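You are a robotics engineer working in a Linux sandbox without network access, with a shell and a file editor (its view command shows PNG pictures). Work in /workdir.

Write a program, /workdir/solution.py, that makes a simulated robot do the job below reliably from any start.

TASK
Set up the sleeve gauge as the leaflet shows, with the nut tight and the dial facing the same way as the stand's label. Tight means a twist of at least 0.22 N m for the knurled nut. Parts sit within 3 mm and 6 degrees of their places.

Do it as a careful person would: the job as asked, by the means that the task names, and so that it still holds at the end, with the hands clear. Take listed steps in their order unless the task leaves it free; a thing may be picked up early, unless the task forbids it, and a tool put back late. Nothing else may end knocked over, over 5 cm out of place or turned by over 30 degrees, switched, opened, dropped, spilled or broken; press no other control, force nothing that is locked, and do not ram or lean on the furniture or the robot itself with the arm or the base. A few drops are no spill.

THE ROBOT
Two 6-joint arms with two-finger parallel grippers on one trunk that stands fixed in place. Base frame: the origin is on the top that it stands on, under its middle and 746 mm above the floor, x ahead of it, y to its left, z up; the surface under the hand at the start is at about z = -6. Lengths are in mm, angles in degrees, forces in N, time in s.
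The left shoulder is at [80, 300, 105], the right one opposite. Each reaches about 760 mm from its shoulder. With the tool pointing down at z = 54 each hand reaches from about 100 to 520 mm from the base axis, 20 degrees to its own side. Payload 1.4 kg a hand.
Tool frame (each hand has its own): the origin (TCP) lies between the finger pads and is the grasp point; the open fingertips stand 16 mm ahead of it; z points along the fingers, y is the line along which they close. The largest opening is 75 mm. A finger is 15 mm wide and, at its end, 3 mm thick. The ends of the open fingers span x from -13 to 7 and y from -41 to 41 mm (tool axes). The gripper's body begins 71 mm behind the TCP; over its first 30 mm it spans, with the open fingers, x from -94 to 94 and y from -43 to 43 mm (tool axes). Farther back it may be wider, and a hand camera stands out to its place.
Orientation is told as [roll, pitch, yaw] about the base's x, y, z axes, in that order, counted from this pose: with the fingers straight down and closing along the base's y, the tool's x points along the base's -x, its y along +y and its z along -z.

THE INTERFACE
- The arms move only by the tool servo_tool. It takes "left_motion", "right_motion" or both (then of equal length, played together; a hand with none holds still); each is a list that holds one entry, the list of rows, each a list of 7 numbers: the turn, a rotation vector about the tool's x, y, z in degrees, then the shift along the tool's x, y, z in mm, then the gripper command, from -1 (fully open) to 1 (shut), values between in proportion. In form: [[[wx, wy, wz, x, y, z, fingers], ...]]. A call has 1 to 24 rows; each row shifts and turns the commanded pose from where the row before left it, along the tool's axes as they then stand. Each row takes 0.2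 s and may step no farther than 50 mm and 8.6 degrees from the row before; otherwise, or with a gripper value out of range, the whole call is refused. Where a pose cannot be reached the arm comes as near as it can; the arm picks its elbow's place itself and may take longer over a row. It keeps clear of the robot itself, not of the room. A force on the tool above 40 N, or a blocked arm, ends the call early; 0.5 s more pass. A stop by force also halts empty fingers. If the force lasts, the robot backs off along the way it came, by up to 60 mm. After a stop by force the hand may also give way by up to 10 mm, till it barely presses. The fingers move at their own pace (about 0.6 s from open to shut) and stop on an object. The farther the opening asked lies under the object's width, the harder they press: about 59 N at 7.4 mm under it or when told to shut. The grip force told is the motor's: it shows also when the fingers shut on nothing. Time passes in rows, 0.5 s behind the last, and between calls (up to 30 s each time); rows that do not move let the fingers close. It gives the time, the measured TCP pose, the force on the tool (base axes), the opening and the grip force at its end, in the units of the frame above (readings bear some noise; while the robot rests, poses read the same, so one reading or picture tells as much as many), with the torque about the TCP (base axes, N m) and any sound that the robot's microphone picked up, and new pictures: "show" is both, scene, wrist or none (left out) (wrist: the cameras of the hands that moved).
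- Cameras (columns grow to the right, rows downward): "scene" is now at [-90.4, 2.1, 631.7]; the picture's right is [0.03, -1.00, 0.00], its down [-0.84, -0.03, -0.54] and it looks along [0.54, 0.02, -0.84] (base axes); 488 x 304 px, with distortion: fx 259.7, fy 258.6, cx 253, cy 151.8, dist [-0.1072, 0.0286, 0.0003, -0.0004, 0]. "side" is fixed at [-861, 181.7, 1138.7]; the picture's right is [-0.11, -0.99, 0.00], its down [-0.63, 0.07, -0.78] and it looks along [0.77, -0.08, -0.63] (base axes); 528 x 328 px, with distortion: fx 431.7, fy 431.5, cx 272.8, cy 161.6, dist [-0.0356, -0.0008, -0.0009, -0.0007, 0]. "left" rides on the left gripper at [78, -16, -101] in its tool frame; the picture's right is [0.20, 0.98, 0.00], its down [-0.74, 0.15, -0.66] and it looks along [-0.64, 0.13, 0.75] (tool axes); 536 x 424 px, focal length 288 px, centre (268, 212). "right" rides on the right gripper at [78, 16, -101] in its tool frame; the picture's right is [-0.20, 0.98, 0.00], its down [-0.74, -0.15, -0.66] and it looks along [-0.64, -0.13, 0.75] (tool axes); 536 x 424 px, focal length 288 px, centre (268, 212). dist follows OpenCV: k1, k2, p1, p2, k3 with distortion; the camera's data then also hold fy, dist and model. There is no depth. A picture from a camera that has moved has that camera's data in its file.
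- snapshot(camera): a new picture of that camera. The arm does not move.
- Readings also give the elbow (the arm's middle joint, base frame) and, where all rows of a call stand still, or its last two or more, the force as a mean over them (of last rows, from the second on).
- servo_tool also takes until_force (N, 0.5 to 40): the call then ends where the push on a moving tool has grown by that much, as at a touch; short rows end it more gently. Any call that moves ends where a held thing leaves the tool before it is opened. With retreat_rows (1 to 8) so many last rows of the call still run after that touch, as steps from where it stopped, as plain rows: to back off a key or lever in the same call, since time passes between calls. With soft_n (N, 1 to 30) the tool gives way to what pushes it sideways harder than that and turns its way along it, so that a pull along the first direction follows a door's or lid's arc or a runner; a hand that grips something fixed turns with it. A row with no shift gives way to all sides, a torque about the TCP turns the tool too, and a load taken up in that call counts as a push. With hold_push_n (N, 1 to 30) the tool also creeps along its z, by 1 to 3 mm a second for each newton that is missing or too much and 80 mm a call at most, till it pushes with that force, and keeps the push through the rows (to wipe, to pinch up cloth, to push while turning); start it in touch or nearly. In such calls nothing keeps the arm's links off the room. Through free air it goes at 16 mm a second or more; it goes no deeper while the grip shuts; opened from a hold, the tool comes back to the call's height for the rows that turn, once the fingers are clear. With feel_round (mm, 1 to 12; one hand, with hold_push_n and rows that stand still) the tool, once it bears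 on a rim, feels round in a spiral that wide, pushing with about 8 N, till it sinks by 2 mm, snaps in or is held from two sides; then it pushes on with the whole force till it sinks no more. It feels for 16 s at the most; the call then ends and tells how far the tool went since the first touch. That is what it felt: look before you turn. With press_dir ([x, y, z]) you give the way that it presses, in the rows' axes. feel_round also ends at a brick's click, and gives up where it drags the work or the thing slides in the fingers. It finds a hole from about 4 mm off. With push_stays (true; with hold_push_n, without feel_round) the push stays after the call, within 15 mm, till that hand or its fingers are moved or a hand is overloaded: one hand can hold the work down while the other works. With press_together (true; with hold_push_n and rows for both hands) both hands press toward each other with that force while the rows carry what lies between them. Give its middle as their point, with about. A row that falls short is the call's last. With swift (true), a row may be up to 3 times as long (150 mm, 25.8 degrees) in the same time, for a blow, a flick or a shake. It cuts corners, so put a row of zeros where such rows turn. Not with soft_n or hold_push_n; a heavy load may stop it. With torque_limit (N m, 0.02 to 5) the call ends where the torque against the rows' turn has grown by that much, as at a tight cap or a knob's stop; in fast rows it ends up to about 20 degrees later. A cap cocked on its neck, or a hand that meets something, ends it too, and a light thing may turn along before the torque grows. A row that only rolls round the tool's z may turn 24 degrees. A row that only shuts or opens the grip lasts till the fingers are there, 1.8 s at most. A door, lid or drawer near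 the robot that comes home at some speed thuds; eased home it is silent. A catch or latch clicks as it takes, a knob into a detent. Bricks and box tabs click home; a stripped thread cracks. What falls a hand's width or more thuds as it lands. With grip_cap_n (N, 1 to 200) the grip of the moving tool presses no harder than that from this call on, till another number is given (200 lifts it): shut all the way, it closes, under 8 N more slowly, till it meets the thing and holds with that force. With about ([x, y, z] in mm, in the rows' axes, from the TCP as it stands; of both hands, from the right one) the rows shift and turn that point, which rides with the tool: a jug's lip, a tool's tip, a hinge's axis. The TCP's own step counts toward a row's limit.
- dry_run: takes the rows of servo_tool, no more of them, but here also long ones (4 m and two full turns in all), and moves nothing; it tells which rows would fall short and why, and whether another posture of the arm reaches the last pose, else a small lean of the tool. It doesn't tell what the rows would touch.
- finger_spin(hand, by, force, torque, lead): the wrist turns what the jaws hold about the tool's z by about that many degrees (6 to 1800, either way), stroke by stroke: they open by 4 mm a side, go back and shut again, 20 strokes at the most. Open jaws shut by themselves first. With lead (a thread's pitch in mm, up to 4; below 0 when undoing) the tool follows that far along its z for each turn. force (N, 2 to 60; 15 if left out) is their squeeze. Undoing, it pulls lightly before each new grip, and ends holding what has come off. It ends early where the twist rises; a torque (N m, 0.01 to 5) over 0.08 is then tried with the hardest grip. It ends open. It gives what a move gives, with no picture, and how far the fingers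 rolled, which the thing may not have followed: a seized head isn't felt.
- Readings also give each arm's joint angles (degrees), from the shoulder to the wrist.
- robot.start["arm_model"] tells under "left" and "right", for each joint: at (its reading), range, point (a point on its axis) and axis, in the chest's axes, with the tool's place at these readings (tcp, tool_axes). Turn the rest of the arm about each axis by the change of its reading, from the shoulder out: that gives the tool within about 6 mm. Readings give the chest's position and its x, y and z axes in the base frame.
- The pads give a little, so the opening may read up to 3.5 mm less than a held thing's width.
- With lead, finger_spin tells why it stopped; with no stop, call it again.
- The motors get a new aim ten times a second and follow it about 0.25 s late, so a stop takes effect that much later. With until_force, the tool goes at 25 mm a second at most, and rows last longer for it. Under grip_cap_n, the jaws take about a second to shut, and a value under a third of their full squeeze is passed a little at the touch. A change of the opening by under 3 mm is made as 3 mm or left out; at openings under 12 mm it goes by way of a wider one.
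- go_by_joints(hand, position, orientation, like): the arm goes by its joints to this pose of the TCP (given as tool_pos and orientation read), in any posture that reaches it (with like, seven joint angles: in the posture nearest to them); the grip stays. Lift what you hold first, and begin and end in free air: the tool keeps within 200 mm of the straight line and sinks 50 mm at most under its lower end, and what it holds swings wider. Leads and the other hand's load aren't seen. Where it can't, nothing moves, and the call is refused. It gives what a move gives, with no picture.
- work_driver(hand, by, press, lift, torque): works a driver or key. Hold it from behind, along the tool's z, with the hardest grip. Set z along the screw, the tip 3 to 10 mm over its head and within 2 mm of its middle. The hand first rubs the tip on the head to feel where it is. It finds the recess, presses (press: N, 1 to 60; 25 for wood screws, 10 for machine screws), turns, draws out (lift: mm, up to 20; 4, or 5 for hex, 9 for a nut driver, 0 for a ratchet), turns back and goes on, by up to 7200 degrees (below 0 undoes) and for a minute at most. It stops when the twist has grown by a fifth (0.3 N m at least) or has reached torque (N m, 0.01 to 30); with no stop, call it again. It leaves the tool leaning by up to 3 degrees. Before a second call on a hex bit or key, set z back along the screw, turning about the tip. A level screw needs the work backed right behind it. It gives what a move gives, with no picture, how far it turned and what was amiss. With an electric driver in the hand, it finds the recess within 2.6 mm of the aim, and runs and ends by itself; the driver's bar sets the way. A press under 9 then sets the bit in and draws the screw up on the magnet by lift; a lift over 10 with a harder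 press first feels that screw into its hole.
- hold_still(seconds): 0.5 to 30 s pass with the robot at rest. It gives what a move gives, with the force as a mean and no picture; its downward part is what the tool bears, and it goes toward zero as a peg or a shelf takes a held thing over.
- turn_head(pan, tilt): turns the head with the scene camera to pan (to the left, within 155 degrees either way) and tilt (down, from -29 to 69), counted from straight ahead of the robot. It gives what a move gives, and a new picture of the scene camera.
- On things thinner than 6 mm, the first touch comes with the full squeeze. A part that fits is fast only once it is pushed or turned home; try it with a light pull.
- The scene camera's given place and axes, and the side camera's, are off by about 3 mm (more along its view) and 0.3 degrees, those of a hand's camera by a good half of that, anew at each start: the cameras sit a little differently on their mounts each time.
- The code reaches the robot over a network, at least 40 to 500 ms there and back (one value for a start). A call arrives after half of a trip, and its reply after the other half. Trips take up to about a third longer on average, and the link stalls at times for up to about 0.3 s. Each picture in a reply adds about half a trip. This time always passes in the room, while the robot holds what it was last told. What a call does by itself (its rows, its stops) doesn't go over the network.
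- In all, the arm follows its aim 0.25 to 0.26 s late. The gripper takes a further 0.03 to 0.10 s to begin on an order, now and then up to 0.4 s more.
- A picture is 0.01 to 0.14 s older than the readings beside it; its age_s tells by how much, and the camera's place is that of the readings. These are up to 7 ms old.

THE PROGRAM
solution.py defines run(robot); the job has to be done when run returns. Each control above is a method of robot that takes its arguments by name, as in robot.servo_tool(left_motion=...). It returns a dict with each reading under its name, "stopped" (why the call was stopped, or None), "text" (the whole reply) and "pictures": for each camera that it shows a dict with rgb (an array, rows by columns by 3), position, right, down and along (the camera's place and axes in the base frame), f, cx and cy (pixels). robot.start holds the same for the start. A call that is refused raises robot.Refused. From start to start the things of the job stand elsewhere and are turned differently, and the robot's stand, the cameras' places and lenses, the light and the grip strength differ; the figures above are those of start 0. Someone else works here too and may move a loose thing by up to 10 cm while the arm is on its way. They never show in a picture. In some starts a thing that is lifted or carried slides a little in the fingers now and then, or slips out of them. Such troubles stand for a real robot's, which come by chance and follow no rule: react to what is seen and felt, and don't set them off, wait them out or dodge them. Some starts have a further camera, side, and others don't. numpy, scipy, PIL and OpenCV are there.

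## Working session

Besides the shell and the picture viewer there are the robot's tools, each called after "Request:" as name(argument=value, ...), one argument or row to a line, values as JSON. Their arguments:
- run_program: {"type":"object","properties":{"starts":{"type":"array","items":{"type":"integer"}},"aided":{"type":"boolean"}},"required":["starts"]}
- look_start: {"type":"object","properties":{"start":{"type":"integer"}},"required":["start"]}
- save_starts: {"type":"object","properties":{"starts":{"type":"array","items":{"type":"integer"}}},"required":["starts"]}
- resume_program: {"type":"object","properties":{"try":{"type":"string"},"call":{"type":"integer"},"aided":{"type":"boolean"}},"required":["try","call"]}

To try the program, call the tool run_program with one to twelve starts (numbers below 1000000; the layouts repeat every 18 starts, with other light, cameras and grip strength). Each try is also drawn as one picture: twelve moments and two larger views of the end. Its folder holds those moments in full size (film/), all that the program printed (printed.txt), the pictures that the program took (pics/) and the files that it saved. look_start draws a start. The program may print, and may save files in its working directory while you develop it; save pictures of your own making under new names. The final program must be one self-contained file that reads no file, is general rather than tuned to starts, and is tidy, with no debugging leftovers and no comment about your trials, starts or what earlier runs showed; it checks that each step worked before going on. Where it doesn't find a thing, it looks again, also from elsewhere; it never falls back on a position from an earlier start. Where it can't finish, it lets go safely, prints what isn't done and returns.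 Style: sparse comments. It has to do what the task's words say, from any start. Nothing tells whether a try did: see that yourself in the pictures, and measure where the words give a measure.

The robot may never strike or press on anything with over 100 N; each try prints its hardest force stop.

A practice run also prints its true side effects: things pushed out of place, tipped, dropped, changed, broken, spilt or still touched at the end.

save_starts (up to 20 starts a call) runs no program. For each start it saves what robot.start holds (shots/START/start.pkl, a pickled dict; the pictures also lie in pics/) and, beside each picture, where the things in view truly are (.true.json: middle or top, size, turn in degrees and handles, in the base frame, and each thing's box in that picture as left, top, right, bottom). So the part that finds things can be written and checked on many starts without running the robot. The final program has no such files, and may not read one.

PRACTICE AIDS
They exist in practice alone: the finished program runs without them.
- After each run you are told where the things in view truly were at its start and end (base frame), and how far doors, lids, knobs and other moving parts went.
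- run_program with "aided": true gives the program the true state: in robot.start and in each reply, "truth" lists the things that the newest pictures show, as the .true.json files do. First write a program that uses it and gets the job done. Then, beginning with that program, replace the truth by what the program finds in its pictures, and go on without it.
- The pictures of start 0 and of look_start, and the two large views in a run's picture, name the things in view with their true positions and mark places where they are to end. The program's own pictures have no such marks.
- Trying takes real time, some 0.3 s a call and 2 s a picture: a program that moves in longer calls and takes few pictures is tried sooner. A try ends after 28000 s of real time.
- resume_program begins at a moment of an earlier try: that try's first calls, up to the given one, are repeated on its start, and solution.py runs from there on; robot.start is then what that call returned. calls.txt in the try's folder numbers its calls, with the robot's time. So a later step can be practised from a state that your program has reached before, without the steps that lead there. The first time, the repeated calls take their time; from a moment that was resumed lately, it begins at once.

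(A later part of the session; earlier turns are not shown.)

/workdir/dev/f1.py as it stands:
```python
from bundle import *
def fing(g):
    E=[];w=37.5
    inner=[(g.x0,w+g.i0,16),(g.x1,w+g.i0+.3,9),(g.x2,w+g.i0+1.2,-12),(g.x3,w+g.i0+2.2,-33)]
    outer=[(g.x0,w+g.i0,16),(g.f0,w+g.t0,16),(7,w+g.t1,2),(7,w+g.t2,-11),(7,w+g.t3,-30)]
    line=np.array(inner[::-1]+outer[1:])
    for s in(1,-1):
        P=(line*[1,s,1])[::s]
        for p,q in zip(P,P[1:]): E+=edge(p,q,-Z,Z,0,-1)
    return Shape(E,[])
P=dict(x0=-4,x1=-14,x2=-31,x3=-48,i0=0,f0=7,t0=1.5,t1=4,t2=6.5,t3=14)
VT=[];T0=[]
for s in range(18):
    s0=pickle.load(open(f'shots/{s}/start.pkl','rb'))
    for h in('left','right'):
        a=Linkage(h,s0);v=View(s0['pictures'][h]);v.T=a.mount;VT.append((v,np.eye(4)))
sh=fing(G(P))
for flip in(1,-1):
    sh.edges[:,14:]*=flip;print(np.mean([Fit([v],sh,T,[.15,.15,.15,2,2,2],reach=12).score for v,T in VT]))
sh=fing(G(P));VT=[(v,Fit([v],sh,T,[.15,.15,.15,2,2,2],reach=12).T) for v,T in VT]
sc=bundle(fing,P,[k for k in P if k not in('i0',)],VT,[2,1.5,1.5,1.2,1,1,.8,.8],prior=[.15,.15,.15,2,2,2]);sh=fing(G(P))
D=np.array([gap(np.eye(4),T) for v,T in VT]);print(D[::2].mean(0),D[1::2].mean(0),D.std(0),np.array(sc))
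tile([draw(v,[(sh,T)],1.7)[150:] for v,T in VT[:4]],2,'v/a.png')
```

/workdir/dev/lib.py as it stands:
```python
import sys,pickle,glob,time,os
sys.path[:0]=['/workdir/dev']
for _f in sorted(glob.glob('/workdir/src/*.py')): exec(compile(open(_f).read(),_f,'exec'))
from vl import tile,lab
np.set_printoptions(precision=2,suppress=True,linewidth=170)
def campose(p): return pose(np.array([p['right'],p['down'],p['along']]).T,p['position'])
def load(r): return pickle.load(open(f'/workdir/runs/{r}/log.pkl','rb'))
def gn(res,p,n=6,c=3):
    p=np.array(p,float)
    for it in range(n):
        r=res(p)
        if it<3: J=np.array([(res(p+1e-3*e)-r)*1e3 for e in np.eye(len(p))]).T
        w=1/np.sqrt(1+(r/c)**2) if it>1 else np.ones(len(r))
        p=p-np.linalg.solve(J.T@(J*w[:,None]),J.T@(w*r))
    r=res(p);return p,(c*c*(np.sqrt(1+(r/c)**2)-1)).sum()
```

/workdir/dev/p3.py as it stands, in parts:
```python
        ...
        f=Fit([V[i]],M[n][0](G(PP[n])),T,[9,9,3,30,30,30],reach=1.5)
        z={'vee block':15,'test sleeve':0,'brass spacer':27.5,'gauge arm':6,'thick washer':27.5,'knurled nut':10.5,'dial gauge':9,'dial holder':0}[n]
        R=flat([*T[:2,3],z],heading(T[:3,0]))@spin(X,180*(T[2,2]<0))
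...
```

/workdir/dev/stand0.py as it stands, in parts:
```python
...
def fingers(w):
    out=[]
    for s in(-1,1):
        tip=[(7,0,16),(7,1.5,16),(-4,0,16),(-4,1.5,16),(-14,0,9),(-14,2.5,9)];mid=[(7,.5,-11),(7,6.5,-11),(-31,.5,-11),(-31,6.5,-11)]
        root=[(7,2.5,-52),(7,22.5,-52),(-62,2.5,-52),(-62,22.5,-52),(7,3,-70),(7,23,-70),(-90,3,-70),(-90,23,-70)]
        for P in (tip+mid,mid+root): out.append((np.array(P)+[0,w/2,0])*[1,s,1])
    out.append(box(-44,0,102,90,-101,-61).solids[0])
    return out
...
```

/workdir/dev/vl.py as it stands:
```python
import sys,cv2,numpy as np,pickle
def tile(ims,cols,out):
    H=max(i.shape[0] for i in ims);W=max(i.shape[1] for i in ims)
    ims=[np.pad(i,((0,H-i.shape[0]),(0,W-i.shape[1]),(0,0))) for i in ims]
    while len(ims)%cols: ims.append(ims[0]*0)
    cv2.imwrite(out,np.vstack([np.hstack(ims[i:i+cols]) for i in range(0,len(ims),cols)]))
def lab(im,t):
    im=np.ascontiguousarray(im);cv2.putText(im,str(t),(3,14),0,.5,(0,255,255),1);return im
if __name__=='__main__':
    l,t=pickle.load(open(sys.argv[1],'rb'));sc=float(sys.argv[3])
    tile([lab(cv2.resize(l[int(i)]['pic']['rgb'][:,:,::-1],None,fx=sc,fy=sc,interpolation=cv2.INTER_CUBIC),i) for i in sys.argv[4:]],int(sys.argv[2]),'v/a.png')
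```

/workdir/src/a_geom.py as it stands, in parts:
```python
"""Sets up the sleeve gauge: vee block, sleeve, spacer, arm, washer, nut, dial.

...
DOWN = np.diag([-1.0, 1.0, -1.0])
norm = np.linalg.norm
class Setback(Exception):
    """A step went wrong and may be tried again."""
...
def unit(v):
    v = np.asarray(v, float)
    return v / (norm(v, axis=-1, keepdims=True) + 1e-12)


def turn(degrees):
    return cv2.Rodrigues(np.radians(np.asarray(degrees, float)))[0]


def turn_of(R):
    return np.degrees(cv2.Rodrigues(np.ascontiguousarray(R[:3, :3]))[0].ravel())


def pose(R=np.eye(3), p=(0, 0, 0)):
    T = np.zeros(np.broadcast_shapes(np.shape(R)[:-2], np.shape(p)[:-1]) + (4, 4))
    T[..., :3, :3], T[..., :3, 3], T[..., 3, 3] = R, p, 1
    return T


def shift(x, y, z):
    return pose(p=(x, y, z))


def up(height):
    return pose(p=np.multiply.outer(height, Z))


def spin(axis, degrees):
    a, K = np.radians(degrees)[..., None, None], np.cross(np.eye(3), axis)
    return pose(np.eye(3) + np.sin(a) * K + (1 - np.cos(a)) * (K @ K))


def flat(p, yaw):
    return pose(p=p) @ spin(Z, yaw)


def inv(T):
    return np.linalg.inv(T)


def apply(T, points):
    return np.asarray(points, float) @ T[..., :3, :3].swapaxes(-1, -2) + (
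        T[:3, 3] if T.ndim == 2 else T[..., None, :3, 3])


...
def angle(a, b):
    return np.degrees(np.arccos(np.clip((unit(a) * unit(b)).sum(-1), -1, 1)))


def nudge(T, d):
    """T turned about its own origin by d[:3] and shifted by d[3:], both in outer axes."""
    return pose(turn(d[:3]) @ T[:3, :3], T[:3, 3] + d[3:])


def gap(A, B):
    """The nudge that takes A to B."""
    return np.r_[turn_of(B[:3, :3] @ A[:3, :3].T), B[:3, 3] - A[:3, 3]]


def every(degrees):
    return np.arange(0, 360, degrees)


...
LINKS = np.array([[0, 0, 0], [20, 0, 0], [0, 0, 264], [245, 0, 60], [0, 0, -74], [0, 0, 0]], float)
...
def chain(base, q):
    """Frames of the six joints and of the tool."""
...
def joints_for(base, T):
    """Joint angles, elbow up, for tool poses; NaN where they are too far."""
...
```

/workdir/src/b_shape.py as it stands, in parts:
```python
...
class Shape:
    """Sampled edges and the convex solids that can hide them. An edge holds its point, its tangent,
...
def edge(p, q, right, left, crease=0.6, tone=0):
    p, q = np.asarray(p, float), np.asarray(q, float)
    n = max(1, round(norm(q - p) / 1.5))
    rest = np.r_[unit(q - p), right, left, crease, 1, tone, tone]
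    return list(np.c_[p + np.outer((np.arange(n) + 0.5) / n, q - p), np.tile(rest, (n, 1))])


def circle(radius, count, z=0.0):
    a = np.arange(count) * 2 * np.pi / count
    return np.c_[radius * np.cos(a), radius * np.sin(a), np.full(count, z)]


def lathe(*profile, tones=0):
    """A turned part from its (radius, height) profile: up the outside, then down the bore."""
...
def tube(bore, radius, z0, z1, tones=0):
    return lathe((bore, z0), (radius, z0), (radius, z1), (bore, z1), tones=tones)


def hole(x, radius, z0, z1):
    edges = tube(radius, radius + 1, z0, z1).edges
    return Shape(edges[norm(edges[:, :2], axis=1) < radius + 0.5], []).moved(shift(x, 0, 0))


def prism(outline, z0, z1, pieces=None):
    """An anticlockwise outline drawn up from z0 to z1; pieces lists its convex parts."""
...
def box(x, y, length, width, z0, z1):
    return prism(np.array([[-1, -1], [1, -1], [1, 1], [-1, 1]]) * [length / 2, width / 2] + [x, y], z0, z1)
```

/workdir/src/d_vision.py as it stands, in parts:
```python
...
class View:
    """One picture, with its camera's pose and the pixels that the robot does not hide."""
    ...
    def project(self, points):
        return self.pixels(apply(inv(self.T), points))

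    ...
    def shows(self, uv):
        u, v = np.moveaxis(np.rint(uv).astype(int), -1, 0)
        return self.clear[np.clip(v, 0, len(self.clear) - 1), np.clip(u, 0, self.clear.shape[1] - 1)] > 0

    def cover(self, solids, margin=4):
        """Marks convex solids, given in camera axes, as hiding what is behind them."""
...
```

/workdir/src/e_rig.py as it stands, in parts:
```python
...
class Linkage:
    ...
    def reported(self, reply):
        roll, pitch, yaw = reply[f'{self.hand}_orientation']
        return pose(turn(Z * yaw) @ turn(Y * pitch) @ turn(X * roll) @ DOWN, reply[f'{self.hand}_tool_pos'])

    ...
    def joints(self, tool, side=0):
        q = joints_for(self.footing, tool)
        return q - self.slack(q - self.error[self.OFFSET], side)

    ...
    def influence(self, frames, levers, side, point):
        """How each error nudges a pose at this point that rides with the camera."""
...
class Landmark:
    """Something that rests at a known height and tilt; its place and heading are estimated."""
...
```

View /workdir/v/a.png

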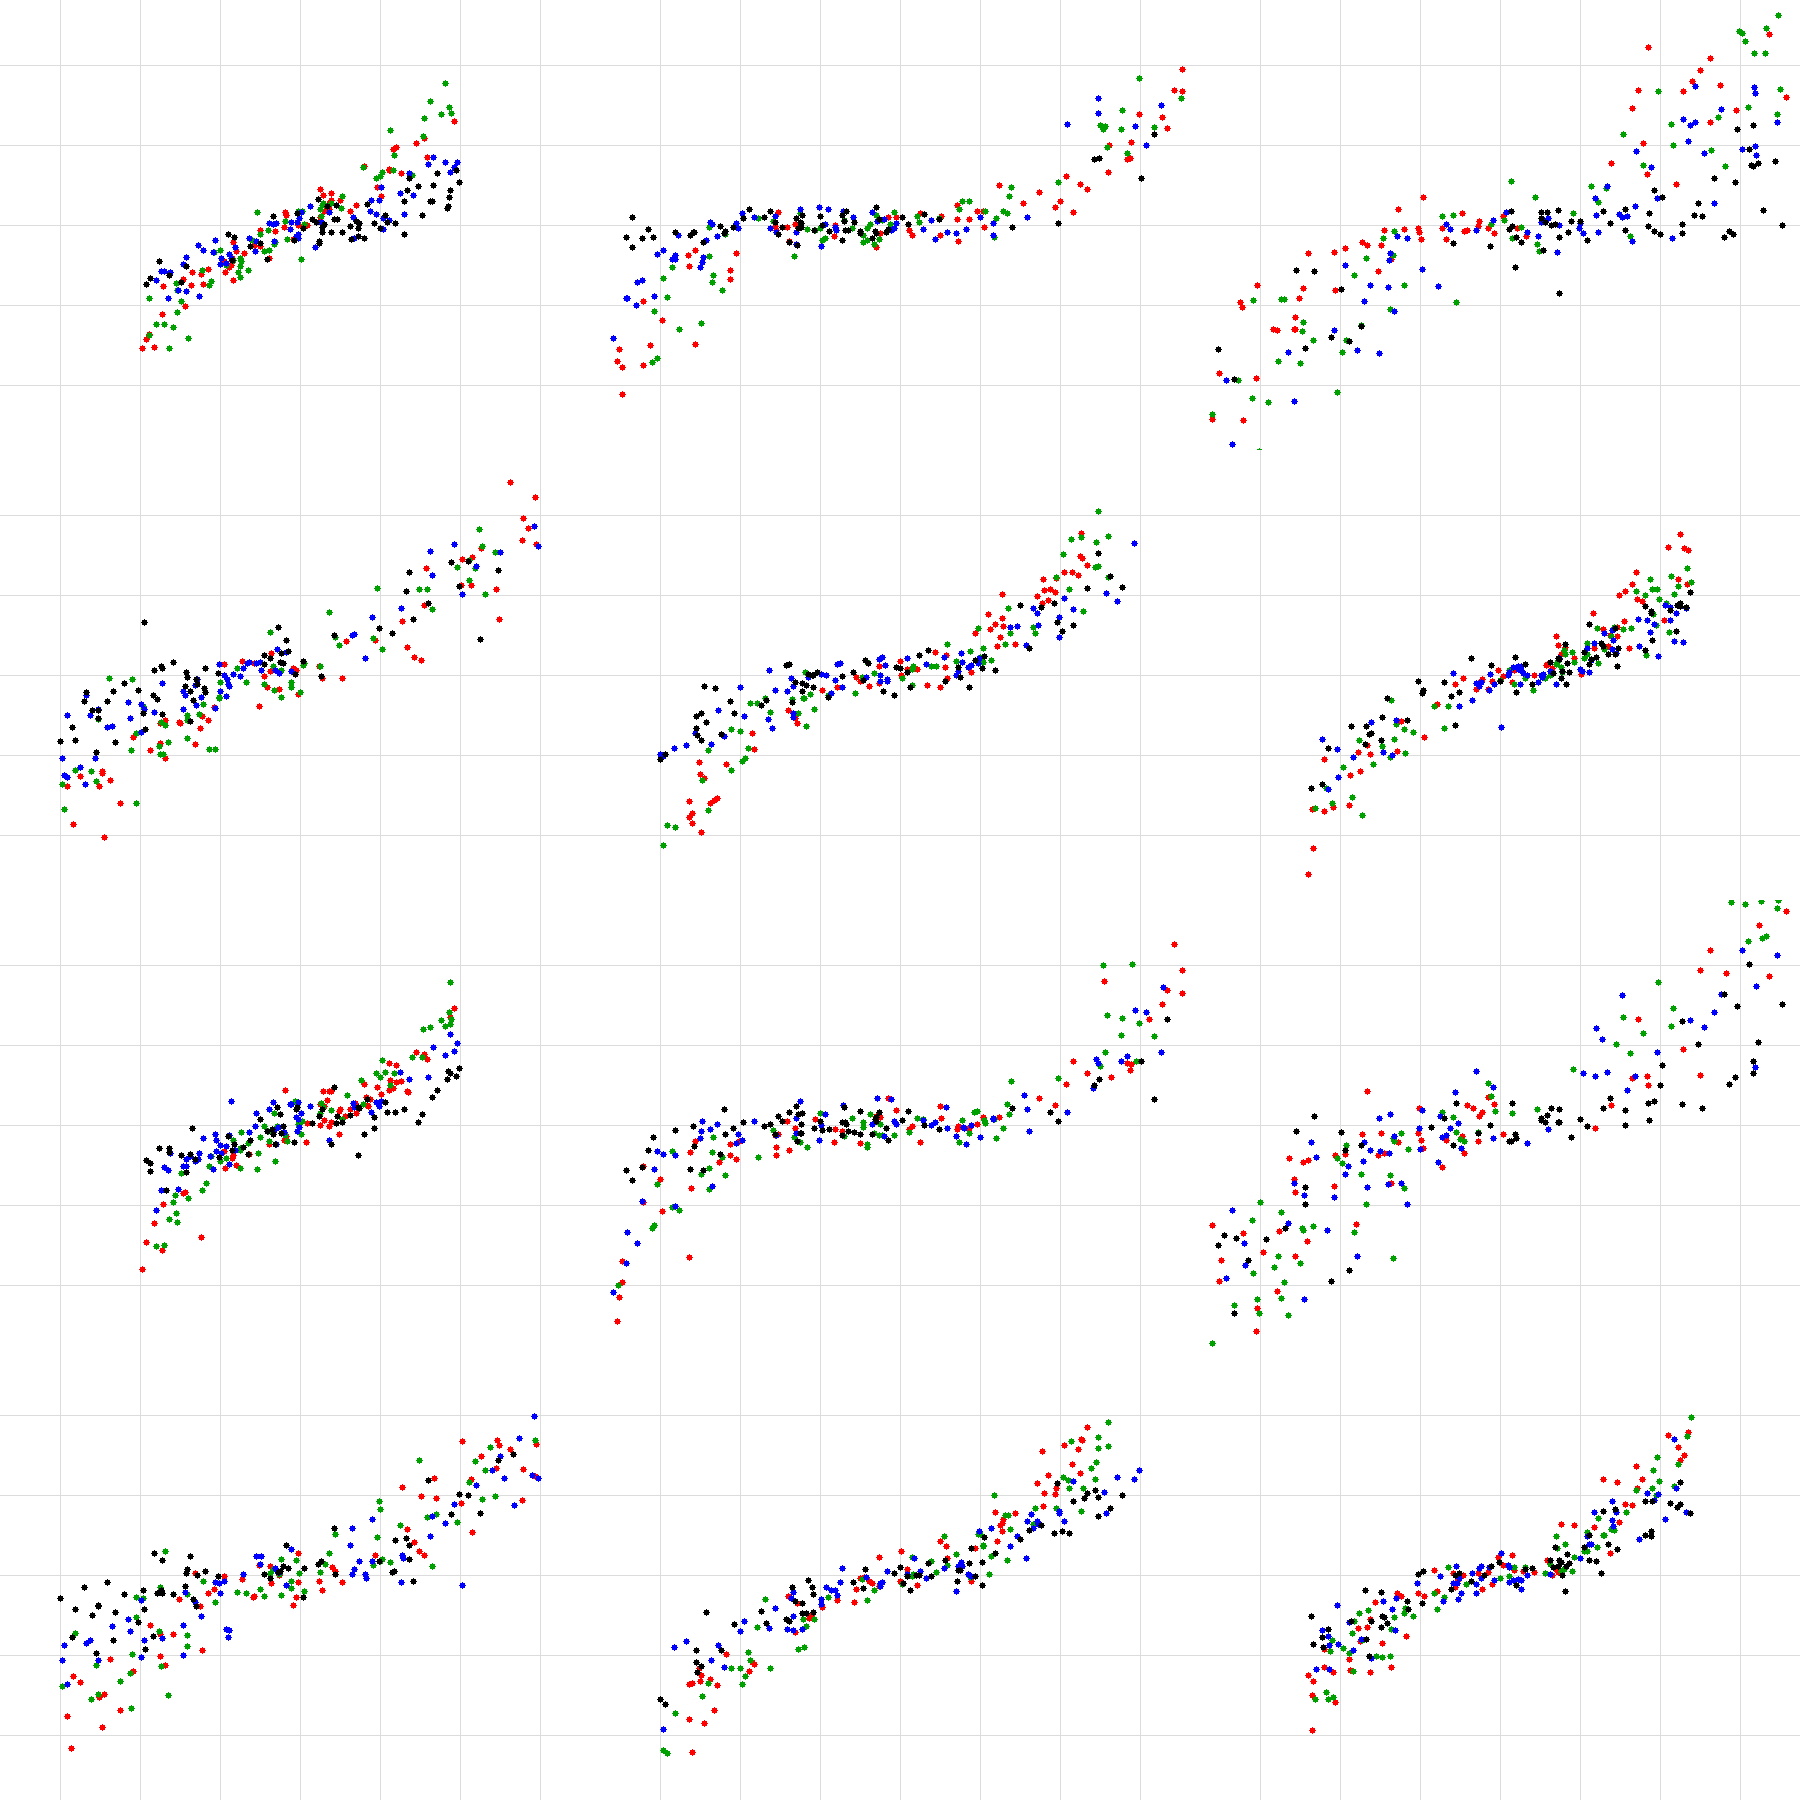

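```bash
cd /workdir && python - <<'E'
s=open('dev/f1.py').read()
s=s.replace("inner=[(g.x0,w+g.i0,16),","inner=[(g.f0,w,g.zt),(g.x0,w+g.i0,16),").replace("(g.f0,w+g.t0,16),(7,w+g.t1,2),(7,w+g.t2,-11),(7,w+g.t3,-30)","(g.f0,w+g.t0,g.zt),(6.3,w+g.t1,2.4),(6.3,w+g.t2,g.zk),(6.3,w+g.t3,-30)").replace("P=dict(","P=dict(zt=16,zk=-11,").replace("not in('i0',)","not in('i0','zt')").replace("[.15,.15,.15,2,2,2]","[.1,.1,.1,2,2,2]")
open('dev/f1.py','w').write(s)
E
export OMP_NUM_THREADS=1; python dev/f1.py | cut -c1-250
cat > src/c_parts.py <<'E'


def stand_shape():
    """Origin on the plate's top, x toward the pin, the label toward -y."""
    shape = box(0, 0, 209.6, 119.5, -20.3, -1.6)
    shape.edges[:, 12] = 0.15
    for x, y in itertools.product((-93, 93), (-48, 48)):
        shape += prism(circle(5.4, 6), 0, 4).moved(flat((x, y, 0), 30))
    for yaw, (at, half) in zip(every(90), [(22.6, 8), (28.6, 15)] * 2):
        stop = prism([(at, 0), (at + 7.8, 0), (at + 7.8, 6), (at + 1.8, 6), (at, 2.5)], -half, half)
        shape += stop.moved(flat((-50, 0, 0), yaw) @ spin(X, 90))
    shape += lathe((0, 0), (9.9, 0), (9.9, 64.2), (8.2, 66.7), (5.6, 66.7), (5.6, 80.5), (5, 82.2),
                   (0, 82.2)).moved(shift(25, 0, 0))
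    return shape + lathe((0, 0), (4.85, 0), (4.85, 67.7), (2.8, 71), (0, 71)).moved(shift(75, 0, 0))


def vee_shape():
    outline = [(-22, -15), (0, -15), (22, -15), (22, 15), (13.9, 15), (0, 1), (-13.9, 15), (-22, 15)]
    return prism(outline, -27.9, 27.9, [[0, 1, 5, 6, 7], [1, 2, 3, 4, 5]]).moved(spin(X, 90))


def arm_shape():
    ring = circle(17.85, 40)
    shape = prism(np.r_[np.roll(ring, 10, 0)[:21] + X * 50, ring[10:31] - X * 75], -5.8, 5.8)
    return shape + hole(0, 10.5, -5.8, 5.8) + hole(50, 5.3, -5.8, 5.8) + hole(-75, 4.6, -5.8, 5.8)


def dial_shape():
    """The face looks along z and the stem points along -y."""
    case = lathe((0, -9), (25, -9), (26.7, -6.9), (26.7, 8.3), (24.6, 9), (1.5, 9), (0, 9),
                 tones=(-1, -1, -1, -1, 1, -1, 0))
    stem = lathe((0, 26), (7.9, 26), (7.9, 33), (3.6, 33), (3.6, 48), (1.4, 49.3), (1.4, 54.5), (0, 54.5))
    cap = lathe((0, 27), (2.3, 27), (2.3, 35.3), (0, 35.3))
    return case + stem.moved(spin(X, 90)) + cap.moved(spin(X, -90))


def leaflet_shape():
    """A board that leans back along y; its solids are steps under it."""
    corners = np.array([[-210, -96, 2], [210, -96, 2], [210, 66, 264], [-210, 66, 264]], float)
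    face = unit(np.cross(X, corners[2] - corners[1]))
    edges = sum((edge(p, q, -face, face) for p, q in zip(corners, np.roll(corners, -1, 0))), [])
    steps = np.linspace(corners[1], corners[2], 13)
    return Shape(edges, [box(0, (a[1] + 97) / 2, 420, 97 - a[1], a[2], b[2]).solids[0]
                         for a, b in zip(steps, steps[1:])])


STAND, LEAFLET = stand_shape(), leaflet_shape()
HOLDER = (box(-35, 0, 70, 70, 0, 29.8) + box(35, 0, 70, 69.3, 0, 10.5) + hole(-35, 4.4, 0, 29.8)
          + lathe((0, 10.5), (10, 10.5), (10, 22), (4.5, 22), (4.5, 26), (0, 26)).moved(shift(40, 0, 0)))
REST = box(0, 0, 50, 60, 0, 9) + box(0, 0, 24, 60, 9, 21.5)
PLATE = 20
FINGERTIP = np.array([[7, 0, 16], [-4, 0, 16], [-14, 0, 9], [-31, 0, -12]], float)
PAD = np.array([-0.5, 0, 9])


def grips(across, down, width, depth, middle=(0, 0, 0), cost=0.0, leans=range(-48, 49, 6)):
    """Grasps that close along one direction and reach to a depth past the middle along another."""
    found = []
    for side, lean in itertools.product((1, -1), leans):
        R = turn(across * lean) @ np.c_[np.cross(across * side, down), across * side, down]
        lowest = ((FINGERTIP[:3] - PAD) @ R.T @ down).max()
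        found.append((pose(R, middle + down * (depth - lowest) - R @ PAD), width, cost))
    return found


def upended(*turns):
    return np.array([pose(turn(t)) for t in ((0, 0, 0), *turns)])


class Thing:
    """Something on the table; T is its pose once it is known."""

    def __init__(self, name, shape, colour, alike=upended(), rests=upended()):
        self.name, self.shape, self.colour, self.alike = name, shape, colour, alike
        self.rests = [up(-apply(R, shape.corners)[:, 2].min()) @ R for R in rests]
        self.radius = norm(shape.corners, axis=1).max()
        self.mark = Landmark(None)

    @property
    def T(self):
        return self.mark.T

    @T.setter
    def T(self, T):
        self.mark = Landmark(T)


class Part(Thing):
    """A part of the gauge: it goes in by `entry` to its seat, and is let go `drop` above it."""

    def __init__(self, name, shape, colour, alike, rests, grasps, seat, entry, drop=0.0):
        super().__init__(name, shape, colour, alike, rests)
        self.grasps, self.widths, self.costs = map(np.array, zip(*grasps))
        self.seat, self.entry, self.drop = seat, entry, drop
        self.round = len(alike) > 4


def catalogue():
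    """The parts in the leaflet's order."""
    round_ = spin(Z, every(10))
    reversible = np.r_[round_, round_ @ spin(X, 180)]
    sideways = [X * 90, X * -90, Y * 90, Y * -90]
    vee = Part('vee block', vee_shape(), 'steel', upended(Z * 180), upended(X * 90, Y * 90, X * 180),
               grips(X, -Z, 44, 4) + grips(X, -Z, 44, 7, cost=2, leans=every(15))
               + grips(Y, -Z, 56, 13, cost=3, leans=every(15)) + grips(Y, -Z, 56, 7, X * 14, 4, every(15)),
               shift(-50, 0, 15), 6)
    sleeve = Part('sleeve', tube(7.4, 11.57, -39.9, 39.9, (0, -1, 0, 0)), 'black', reversible,
                  upended(X * 90)[::-1],
                  grips(X, Y, 24, 5, leans=range(-66, 67, 6)), shift(-50, 0, 33) @ spin(X, 90), 6, 3)
    spacer = Part('spacer', tube(10.5, 16.3, -27.1, 26.9), 'brass', reversible, upended(sideways[0]),
                  grips(X, -Z, 34, -3) + grips(X, -Z, 34, -3, cost=1, leans=(-60, -54, 54, 60)),
                  shift(25, 0, 27.5), 82)
    arm = Part('gauge arm', arm_shape(), 'red', upended(X * 180), upended(),
               sum((grips(Y, -Z, 36, 3, X * x, cost) for x, cost in ((5, 0), (-15, 0.5), (25, 1.5), (-40, 3))), []),
               shift(25, 0, 61), 27)
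    washer = Part('washer', tube(6.6, 15.5, -2.6, 2.2), 'steel', reversible, upended(),
                  grips(X, -Z, 32, 4) + grips(X, -Z, 32, 1.8, cost=1), shift(25, 0, 70), 15, 2)
    nut = Part('nut', tube(6.25, 17.65, -4.8, 8.5) + Shape([], tube(6, 11, -9, -4.8).solids), 'black', round_,
               upended(X * 180), grips(X, -Z, 36, 4), shift(25, 0, 82), 9)
    rim = sum((grips(turn(Z * a) @ X, down, 54, 6, cost=abs(a) / 12, leans=range(-42, 43, 6))
               for a in (0, -35, 35) for down in (Z, -Z)), [])
    dial = Part('dial', dial_shape(), 'dial', upended(), upended(Y * 180),
                rim + grips(Z, -Y, 18, 0, leans=range(-45, 46, 9)), shift(-50, 0, 100) @ spin(X, 90), 22)
    return [vee, sleeve, spacer, arm, washer, nut, dial]


# ------------------------------------------------------------ robot models

def mirrored(points, opening):
    points = np.array(points, float)
    points[:, 1] += opening / 2
    other = points.copy()
    other[:, 1] *= -1
    return [points, other]


def finger_outline():
    """What a hand camera sees of its open fingers."""
    a, b = mirrored([(-48.3, 2.2, -33), (-30.8, 1.2, -12), (-12.4, 0.3, 9), (-3.3, 0, 16), (7, 0, 16), (7, 1.5, 16),
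                     (6.3, 5.1, 2.4), (6.3, 7.3, -10.6), (6.3, 15.4, -30)], 75)
    return Shape(sum((edge(p, q, -Z, Z, 0, -1) for line in (a, b[::-1]) for p, q in zip(line, line[1:])), []), [])


def hand_solids(opening):
    tip = [(7, 0, 16), (7, 1.5, 16), (-4, 0, 16), (-4, 1.5, 16), (-13, 0, 9), (-13, 2.5, 9)]
    knee = [(7, 1, -11), (7, 7.5, -11), (-31, 1, -11), (-31, 7.5, -11)]
    root = [(x, y, z) for x, z in ((7, -52), (-62, -52), (7, -70), (-90, -70)) for y in (3, 24)]
    return mirrored(tip + knee, opening) + mirrored(knee + root, opening) + box(-44, 0, 102, 90, -101, -61).solids


def hand_balls(opening, out):
    """Balls (x, y, z, radius) that fill the hand, the six at the fingertips first."""
    tips = [(5.5, 1, 14.5, 1.5), (-3, 1, 14.5, 1.5), (-12, 1, 8, 1.5)]
    finger = [(x, y, z, r) for xs, y, z, r in (((4, -7, -17), 2.5, 1, 3.5), ((3, -11, -25), 4, -11, 6),
                                               ((0, -18, -36), 8, -28, 10), ((-3, -25, -47), 12, -46, 14),
                                               ((-4, -28, -52, -80), 13, -68, 17)) for x in xs]
    body = [(x, y, -82, 26) for x in (-12, -44, -76) for y in (-26, 0, 26)]
    body += [(-44, 0, -120, 42), (-44, 0, -166, 50)]
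    camera = [(78, -16 * out, -106, 29), (50, -10 * out, -118, 20), (20, 0, -120, 20)]
    return np.vstack(mirrored(tips, opening) + mirrored(finger, opening) + [body, camera])


FINGERS = finger_outline()
LINK_BALLS = {1: [(0, 0, z, 48) for z in range(44, 265, 44)],
              2: [(x, 0, 60, 48) for x in range(45, 246, 40)], 3: [(0, 0, -40, 50)]}
MAST = [circle(58, 12, 75) - X * 40, circle(30, 12, 230) - X * 52, circle(30, 12, 400) - X * 85]
E
cat > src/f_arm.py <<'E'


# ------------------------------------------------------------------ motion

class Arm(Linkage):
    """Drives one arm; `aim` is the commanded posture, `q` the one that is read."""

    DRAG = np.array([0.3, 0.8, 0.5, 0.55, 0.48, 0.38])

    def __init__(self, robot, hand):
        super().__init__(hand, robot.start)
        self.robot, self.reply = robot, robot.start
        self.q = self.aim = joints_for(self.base, self.reported(robot.start))
        self.side, self.opening, self.adrift = 0.0, 75.0, False
        self.load, self.hold = None, None

    @property
    def tool(self):
        return self.frames(self.q, self.side)[-1]

    @property
    def width(self):
        return self.reply[f'{self.hand}_gripper_width']

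    def balls(self, q, opening, links=(2, 3)):
        frames = self.frames(q)
        groups = [(frames[-1], hand_balls(opening, self.out))] + [(frames[k], np.array(LINK_BALLS[k])) for k in links]
        return np.concatenate([apply(F, b[:, :3]) for F, b in groups], -2), np.concatenate([b[:, 3] for _, b in groups])

    def read(self, reply, aims=()):
        """Takes in a reply, and follows which side of its gear play the first joint is on."""
        motor, self.reply, self.q = self.q[0], reply, joints_for(self.base, self.reported(reply))
        for aim, drag in [(a[0], self.DRAG[0] + 0.15) for a in aims] + [(self.q[0], 0)]:
            moved = np.clip(motor, aim - drag, aim + drag) - motor
            motor += moved
            self.side = np.clip(self.side + moved / max(0.03, -self.error[self.PLAY]), -1, 1)

    def send(self, aims, **options):
        poses = chain(self.base, np.vstack([self.aim, *aims]))[-1]
        rows = [[*map(float, turn_of(D)), *map(float, D[:3, 3]), float(1 - self.opening / 37.5)]
                for D in inv(poses[:-1]) @ poses[1:]]
        self.read(self.robot.servo_tool(**{f'{self.hand}_motion': [rows]}, **options), aims)
        self.aim = np.array(aims[-1])
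        if self.reply['stopped']:
            self.aim, self.adrift = self.q, True
            raise Setback(f"the {self.hand} arm stopped: {self.reply['stopped']}")

    def follow(self, postures, pace=1.0):
        """Runs through the postures, easing in and out."""
        corners = np.vstack([self.aim, *postures])
        path = np.vstack([np.linspace(a, b, int(abs(a - b).max()) + 2) for a, b in zip(corners, corners[1:])])
        poses = chain(self.base, path)[-1]
        steps = np.diff(poses, axis=0)
        turns = np.degrees(norm(steps[:, :3, :3], axis=(1, 2))) / np.sqrt(2)
        rows = np.r_[0, np.cumsum(np.max([norm(steps[:, :3, 3], axis=1) / 30, turns / 5.4,
                                          abs(np.diff(path, axis=0)).max(1) / 6], 0))] / pace
        calls = int(rows[-1] / 23) + 1
        t = np.linspace(0, 1, int(rows[-1] / calls) + 2)[1:]
        for call in range(calls):
            at = (call + t * t * (3 - 2 * t)) * rows[-1] / calls
            self.send(np.array([np.interp(at, rows, joint) for joint in path.T]).T)

    def posture(self, tool):
        q = self.joints(tool, self.side)
        if self.room(q).min() < 0:
            raise Setback(f'the {self.hand} arm cannot reach there')
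        return q

    def glide(self, tool, pace=0.4):
        """A straight move, with the aim leading each joint by its friction."""
        start = self.tool
        way = gap(start, tool)
        self.trail([nudge(start, way * t) for t in np.linspace(0, 1, int(norm(way) / 4) + 2)[1:]], pace)

    def trail(self, tools, pace):
        path = self.posture(np.array(tools))
        lead, aims = np.clip(self.aim - self.q, -self.DRAG, self.DRAG), []
        for before, q in zip([self.q, *path], path):
            lead = np.clip(lead + 5 * (q - before), -self.DRAG, self.DRAG)
            aims.append(np.clip(q + lead, *self.limits))
        self.follow(aims, pace)

    def correct(self, tool, point=PAD, firmness=0.7):
        """One step toward a pose. It moves as few joints as will do, since each one stops a little off."""
        frames = self.frames(self.q, self.side)
        at = apply(frames[-1], point)
        weight = np.array([0.8, 0.8, 0.8, 1, 1, 0.6])
        J = self.influence(frames, 0, 0, at)[:, :6] * weight[:, None]
        miss = np.r_[gap(frames[-1], tool)[:3], apply(tool, point) - at] * weight
        used = np.array(list(itertools.product((0, 1), repeat=6)))[1:]
        steps = np.linalg.pinv(J * used[:, None]) @ miss * used
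        scatter = (norm(J, axis=0) * [0.09, 0.1, 0.14, 0.1, 0.08, 0.08]) ** 2
        step = steps[np.argmin(((steps @ J.T - miss) ** 2).sum(1) + used @ scatter + 0.02 * (steps ** 2).sum(1))]
        way = np.sign(step)
        step[0] -= self.error[self.PLAY] * (way[0] - self.side) * abs(way[0])
        lead = self.aim - self.q
        lead = np.where(way, way * np.clip(way * lead, 0.9 * self.DRAG, self.DRAG + firmness),
                        np.clip(lead, -0.8 * self.DRAG, 0.8 * self.DRAG))
        self.follow([np.clip(self.q + step + lead, *self.limits)], 0.15)

    def settle(self, tool, point=PAD, tolerance=1.0, tries=6):
        for _ in range(tries):
            miss = (apply(tool, point) - apply(self.tool, point)) * [1, 1, 0.7]
            if norm(miss) < tolerance and norm(gap(self.tool, tool)[:3]) < 1.2 * tolerance:
                return True
            self.correct(tool, point)
        return False

    def grip(self, opening):
        self.opening = min(opening, 75.0)
        self.send([self.aim] * 3)

    def regain(self):
        """After a stop, sets the robot's own aim to a known pose again."""
        if self.adrift:
            position, orientation, like = (list(map(float, self.reply[f'{self.hand}_{key}']))
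                                           for key in ('tool_pos', 'orientation', 'joint angles'))
            try:
                reply = self.robot.go_by_joints(hand=self.hand, position=position, orientation=orientation, like=like)
            except self.robot.Refused:
                return
            self.aim, self.adrift = self.q, False
            self.read(reply)

    def picture(self):
        self.send([self.aim], show='wrist')
        return self.reply['pictures'][self.hand]
E
cat > src/g_room.py <<'E'


# ---------------------------------------------------------------- planning

PARK = np.array([0, -30, 12, -6, 0, 0.0])


class Room:
    """Distance to the nearest obstacle; solids count from their top down to the table."""

    CORNER, CELL, FAR = np.array([-330, -780, 0]), 3, 78

    def __init__(self, solids, balls=(), within=None):
        self.field = np.full((420, 520, 190), self.FAR, np.uint8) if within is None else within.field.copy()
        for solid in solids:
            low, block = self.window(solid.min(0) * [1, 1, 0], solid.max(0))
            free = np.ones(block.shape[:2], np.uint8)
            if block.size:
                cells = np.rint((solid - self.CORNER) / self.CELL - low).astype(np.int32)
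                cv2.fillConvexPoly(free, cv2.convexHull(cells[:, [1, 0]].copy()), 0)
                aside = cv2.distanceTransform(free, cv2.DIST_L2, 5).clip(0, 99) * self.CELL
                above = (np.arange(block.shape[2], dtype=np.float32) * self.CELL - float(solid[:, 2].max())).clip(0)
                np.minimum(block, np.sqrt(aside[..., None] ** 2 + above ** 2) + 0.5, out=block, casting='unsafe')
        for centre, radius in zip(*balls):
            low, block = self.window(centre - radius, centre + radius)
            cells = np.ogrid[tuple(map(slice, block.shape))]
            square = sum((i * self.CELL + d).astype(np.float32) ** 2 for i, d in zip(cells, self.CORNER + low * self.CELL - centre))
            np.minimum(block, (np.sqrt(square) - float(radius)).clip(0), out=block, casting='unsafe')

    def window(self, low, high):
        low, high = (((p - self.CORNER) / self.CELL).astype(int).clip(0) for p in (low - self.FAR, high + self.FAR))
        return low, self.field[tuple(map(slice, low, high))]

    def distance(self, points):
        cells = np.rint((points - self.CORNER) / self.CELL).astype(int)
        return self.field.ravel()[np.ravel_multi_index(np.moveaxis(cells, -1, 0), self.field.shape, 'clip')]

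    def clearances(self, arm, q, opening):
        """Free space round each of the arm's balls in these postures."""
        centres, radii = arm.balls(q, opening)
        free = np.minimum(self.distance(centres), centres[..., 2]) - radii
        hand = slice(30, len(hand_balls(0, 0)))
        local = apply(inv(chain(arm.footing, q)[1]), centres[:, hand])
        local[..., 2] -= local[..., 2].clip(0, LINKS[2, 2])
        free[:, hand] = np.minimum(free[:, hand], norm(local, axis=-1) - radii[hand] - 48)
        return free

    def clearance(self, arm, q):
        free = self.clearances(arm, q, arm.width).min(1)
        if arm.load:
            points = apply(arm.frames(q)[-1] @ arm.hold, arm.load.shape.edges[::len(arm.load.shape.edges) // 90, :3])
            free = np.minimum(free, np.minimum(self.distance(points), points[..., 2]).min(1))
        return free

    def route(self, arm, goal):
        """The shortest of some ways to a posture that stays clear of everything."""
        start, rise = arm.q, -np.eye(6)[1]
        ends = [(start + rise * a, goal + rise * b) for a, b in itertools.product((0, 5, 12, 22, 35), repeat=2)]
        tucked = [np.r_[q[0], PARK[1:4], 0, q[5]] for q in (start, (start + goal) / 2, goal)]
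        rng = np.random.default_rng(0)
        detours = [[], tucked[1:2], tucked[::2]] + [[q] for q in tucked[1] + rng.normal(size=(12, 6)) * 22]
        routes = [np.array([start, a, *detour, b, goal]) for a, b in ends for detour in detours]
        routes.sort(key=lambda r: norm(np.diff(r, axis=0), axis=1).sum())
        margins, best = self.clearance(arm, np.array([start, goal])), (-4, None)
        for route in routes:
            if arm.room(route[1:]).min() < min(0, arm.room(start)):
                continue
            path = np.vstack([np.linspace(a, b, int(abs(a - b).max() / 1.5) + 2) for a, b in zip(route, route[1:])])
            needed = np.minimum(margins - 3 + norm(path[:, None] - [start, goal], axis=2), 22).min(1)
            spare = (self.clearance(arm, path) - needed).min()
            if spare >= 0:
                return route[1:]
            best = max(best, (spare, route[1:]), key=lambda b: b[0])
        if best[1] is None:
            raise Setback(f'there is no clear way for the {arm.hand} arm')
        return best[1]

    def vantage(self, arm, point, distance, earlier=()):
        """The cost and posture of a good look at a point, unlike the earlier camera poses."""
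        azimuth, tilt, roll, stretch = np.random.default_rng(0).uniform((0, 0, 0, 0.9), (360, 60, 360, 1.4), (5000, 4)).T
        tools = spin(Z, azimuth) @ spin(Y, tilt) @ spin(Z, roll) @ pose(DOWN)
        sight = apply(tools, [unit([-0.45, 0.1 * arm.out, 0.9])])[:, 0]
        eyes = point - sight * distance * stretch[:, None]
        tools[:, :3, 3] = eyes - (tools @ arm.camera)[:, :3, 3]
        q = arm.joints(tools)
        cost = norm((q - arm.q) * [1, 1, 1, 1, 1, 0.5], axis=1) / 90 + (angle(sight, -Z) / 35) ** 4 + 2 * stretch
        for T in earlier:
            cost += 2 * np.exp(-(angle(sight, point - T[:3, 3]) / 30) ** 2) + 0.4 * (tools @ arm.camera)[:, :3, 0] @ T[:3, 0]
        rays = point - sight[:, None] * np.linspace(70, distance * 0.9, 10)[:, None]
        cost += 0.2 * (25.0 - self.distance(rays).min(1)).clip(0)
        good = np.flatnonzero(arm.room(q) > 4)
        good = good[self.clearance(arm, q[good]) > 25] if len(good) else good
        if not len(good):
            return np.inf, None
        best = good[cost[good].argmin()]
        return cost[best], q[best]

    def stations(self, arm, poses, grasps, widths, lift, margin=3.0):
        """Cost (poses by grasps) of holding a part there, with room to come straight down by lift."""
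        tools = poses[:, None] @ grasps
        cost = np.full(tools.shape[:2], np.inf)
        for width in np.unique(widths):
            where = np.nonzero((tools[..., 2, 2] < -0.25) & (abs(tools[..., 2, 1]) < 0.6) & (widths == width))
            q = joints_for(arm.footing, up(np.array([0, 0.5, 1]) * lift)[:, None] @ tools[where]) - arm.error[arm.OFFSET]
            room = arm.room(q).min(0)
            where, room = tuple(w[room > margin] for w in where), room[room > margin]
            if not len(room):
                continue
            T = tools[where]
            q = np.nan_to_num(arm.joints(T))
            free = self.clearances(arm, q, min(width + 12, 75))
            tips, rest = free[:, :6].min(1), free[:, 6:].min(1)
            floor = apply(T, FINGERTIP)[..., 2].min(1) - abs(T[:, 2, 1]) * (width / 2 + 6)
            value = ((angle(T[:, :3, 2], -Z) / 30) ** 2 + (T[:, 2, 1] / 0.2) ** 2 + 1.5 * np.exp((margin - room) / 4)
                     + 4 * np.exp(-rest / 5) + np.exp(-tips / 3) + (q[:, 4] / 65) ** 6 + (q[:, 2].clip(None, 0) / 55) ** 6)
            cost[where] = np.where((floor > margin / 2 - 1) & (tips > margin / 2 - 2.6) & (rest > margin - 3), value, np.inf)
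        return cost
E
cat > dev/s1.py <<'E'
from lib import *
from stand0 import draw
s0=pickle.load(open('shots/0/start.pkl','rb'));rb=type('R',(),dict(start=s0));L,R=Arm(rb,'left'),Arm(rb,'right')
t=time.time();room=Room(MAST+[circle(55,12,150)+[60,y,0] for y in(300,-300)]+box(350,0,700,1400,0,100).solids+box(750,0,560,1400,0,268).solids+box(750,0,660,1400,0,170).solids,R.balls(PARK,75,(1,2,3)));print(time.time()-t)
rng=np.random.default_rng(0);q=np.round(rng.uniform([-75,-35,-25,-40,-50,-110],[20,25,25,-6,50,110],(30000,6))/5)*5;q[:,3]-=1
c,r=L.balls(q,75);ok=(room.clearance(L,q)>25)&((((c-[60,300,0])@[.5,.866,0])+r).max(1)<265);q=q[ok][:2500];print(len(q),room.clearance(L,PARK[None]),chain(L.base,PARK)[-1][:3,3])
v=View(s0['pictures']['left']);v.cover([apply(inv(L.mount),s) for s in hand_solids(75)],6);v.clear=cv2.erode(v.clear,np.ones((37,37)))
g=np.array([(x,y,12) for x in range(0,700,25) for y in range(-550,551,25) if min(norm([x-60,y-300]),norm([x-60,y+300]))<660 and not(x<130 and 170<abs(y)) and norm([x+40,y])>100],float)
mi=[np.argmin(norm(g-p*[1,-1,1],axis=1)) for p in g];W=[]
for a in q:
    v.T=L.frames(a)[-1]@L.mount;d=g-v.T[:3,3];W.append(v.shows(v.project(g))*(apply(inv(v.T),g)[:,2]>50)*np.clip(380/norm(d,axis=1),0,1)*np.clip((62-angle(d,-Z))/15,0,1))
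W=np.array(W);W=W+W[:,mi];best=None
for tr in range(12):
    S=list(rng.integers(len(q),size=6))
    for it in range(24):
        k=it%6;rest=W[S].sum(0)-W[S[k]];c=np.exp(-(rest+W)).mean(1);S[k]=c.argmin()
    if best is None or c.min()<best[0]: best=(c.min(),list(S))
S=best[1];print(best[0],q[S]);cov=W[S].sum(0)
for a in q[S]: print((L.frames(a)[-1]@L.mount)[:3,3],L.frames(a)[-1][:3,3])
for x in range(675,-1,-50): print(x,' '.join('%3.1f'%cov[(g[:,0]==x)&(g[:,1]==y)][0] if ((g[:,0]==x)&(g[:,1]==y)).any() else '   ' for y in range(550,-1,-50)))
E
python dev/s1.py
```

```text
0.7365690020197813
0.132284922876999
{'zk': -11.01, 'x0': -4.2, 'x1': -13.05, 'x2': -31.37, 'x3': -48.84, 'f0': 6.03, 't0': 2.8, 't1': 5.05, 't2': 7.46, 't3': 15.39} score 0.822 0.67
[-0.08  0.03 -0.02 -0.31  0.2   0.06] [ 0.01  0.04  0.03  0.53  0.44 -0.65] [0.1  0.03 0.06 1.52 0.98 1.39] [0.87 0.85 0.86 0.86 0.82 0.8  0.83 0.69 0.81 0.84 0.87 0.7  0.87 0.85 0.82 0.85 0.84 0.84 0.88 0.85 0.88 0.81 0.81 0.67 0.85 0.74 0.88 0.79 0
 0.8  0.85 0.84]
0.14064908027648926
2500 [28.] [220.01 300.   229.08]
0.11602113217979146 [[ -25.  -30.   -5.  -16.  -40.  100.]
 [ -40.  -10.   -5.  -41.  -25.  100.]
 [ -10.  -15.  -20.  -11.  -45.  100.]
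 [ -15.  -25.   -5.  -11.  -50.  105.]
 [ -55.  -15.  -10.  -36.  -20.  110.]
 [  -5.  -10.   25.  -26.   35. -105.]]
[109.14 131.17 524.83] [176.58  91.07 424.13]
[192.86  13.49 473.65] [273.53 -22.19 381.37]
[205.77 142.69 553.78] [269.66 112.51 447.47]
[168.48 142.94 531.13] [209.78  99.7  418.35]
[108.11  13.41 523.48] [179.29 -37.26 430.4 ]
[324.38 415.02 309.29] [343.29 405.91 183.37]
675     0.5 0.7 1.1 1.3 1.3 1.2 1.9 2.0 2.5        
625 1.3 1.7 2.0 2.2 2.5 2.5 2.2 1.5 2.2 3.2 2.7 3.3
575 1.5 2.0 2.3 2.6 2.9 3.2 2.0 2.1 2.8 3.4 2.8 3.5
525 1.7 2.0 2.5 2.9 2.3 2.5 2.1 2.2 2.9 3.5 3.5 2.3
475 1.6 2.1 2.8 2.2 2.4 2.6 2.8 2.9 2.9 4.2 4.2 3.6
425 1.7 2.3 2.6 2.3 2.6 2.7 2.8 3.0 2.3 3.1 3.1 2.5
375 1.4 2.0 2.8 3.5 3.7 3.8 2.9 2.4 1.8 1.9 2.6 2.6
325 1.4 1.8 2.3 3.6 3.8 2.9 2.4 2.5 2.6 2.7 1.4 1.4
275 1.4 1.8 1.3 1.6 2.8 2.9 2.4 2.5 2.6 2.1 2.1 1.6
225 1.4 1.5 2.0 1.6 2.2 3.0 3.1 3.2 2.7 1.4 1.5 3.0
175 1.0 1.5 2.0 1.1 1.7 2.3 3.1 3.2 3.4 2.7 2.8 2.8
125                                 3.3 4.1 3.5 4.3
75                                 2.7 2.8 2.1 2.8
25                                 1.3 1.3        
```

```bash
cd /workdir && python - <<'E'
s=open('src/c_parts.py').read()
a=s.index("    a, b = mirrored([(-48.3");b=s.index("    return Shape(sum((edge(p, q, -Z")
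s=s[:a]+'''    a, b = mirrored([(-48.7, 2.2, -33.2), (-31.3, 1.2, -12.2), (-13, 0.3, 8.8), (-4.1, 0, 15.8), (6.1, 0, 15.8),
                     (6.1, 2.8, 15.8), (6.4, 5.05, 2.2), (6.4, 7.45, -11.2), (6.4, 15.4, -30.2)], 75)
'''+s[b:]
s=s.replace("(7, 1.5, 16), (-4, 0, 16), (-4, 1.5, 16), (-13, 0, 9), (-13, 2.5, 9)","(7, 2.8, 16), (-4, 0, 16), (-4, 2.8, 16), (-13, 0, 9), (-13, 4, 9)")
s=s.replace("tips = [(5.5, 1, 14.5, 1.5), (-3, 1, 14.5, 1.5), (-12, 1, 8, 1.5)]","tips = [(5.5, 1.5, 14.5, 1.5), (-3, 1.5, 14.5, 1.5), (-12, 1.5, 8, 1.5)]")
open('src/c_parts.py','w').write(s)
E
sed -i 's/np.clip(380\/norm(d,axis=1),0,1)/np.clip(340\/norm(d,axis=1),0,1)**2.5/; s/size=6/size=7/; s/it%6/it%7/; s/range(24)/range(35)/' dev/s1.py; OMP_NUM_THREADS=1 python dev/s1.py
```

```text
0.22037553787231445
2500 [28.] [220.01 300.   229.08]
0.2182653833493374 [[  -5.  -10.   25.  -26.   35. -105.]
 [ -45.   -5.  -10.   -6.   -5.   70.]
 [ -35.   -5.    5.  -11.   30. -105.]
 [ -10.   -0.   -0.   -6.   30. -110.]
 [ -65.  -20.   20.  -11.   45. -105.]
 [ -65.  -20.   15.  -11.  -10.   70.]
 [  10.  -20.   10.  -11.  -20.   55.]]
[324.38 415.02 309.29] [343.29 405.91 183.37]
[141.    42.12 362.96] [224.74  56.51 267.68]
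[361.65 257.8  365.92] [366.94 231.52 241.11]
[378.23 382.83 364.8 ] [376.68 364.95 238.41]
[263.73 177.41 386.07] [285.4  165.99 260.78]
[ 16.88  86.21 317.1 ] [ 88.9   73.34 212.49]
[222.57 201.88 346.  ] [287.6  247.98 246.3 ]
675     0.0 0.5 0.5 0.5 0.5 0.6 0.7 0.6 0.7        
625 0.5 0.6 1.1 1.1 1.1 1.1 1.6 1.4 1.5 1.9 1.3 1.3
575 0.7 0.8 1.5 1.6 1.4 1.3 1.4 2.3 2.1 2.0 1.7 1.5
525 0.9 1.0 1.9 2.0 1.2 0.8 1.3 2.1 2.4 1.7 1.7 0.8
475 0.9 2.0 2.2 1.3 1.7 2.0 2.1 2.8 2.2 1.3 1.3 1.7
425 1.0 2.2 2.7 1.9 2.8 2.1 2.4 2.8 2.5 1.9 1.2 1.4
375 1.0 1.8 2.3 3.2 4.0 4.2 2.5 3.8 3.1 3.3 1.5 1.8
325 1.7 1.9 2.9 2.3 3.3 0.9 2.0 2.6 1.6 3.2 1.9 2.4
275 1.7 1.7 1.4 1.8 1.8 1.5 2.4 2.7 2.2 2.2 2.2 2.8
225 1.6 1.7 1.7 1.9 2.0 1.6 1.8 2.1 2.1 2.4 1.7 3.2
175 1.4 1.6 2.2 0.7 1.4 1.8 2.1 1.2 1.4 1.6 1.0 1.8
125                                 2.5 1.8 1.9 2.0
75                                 1.0 1.9 2.0 2.0
25                                 1.0 1.0        
```

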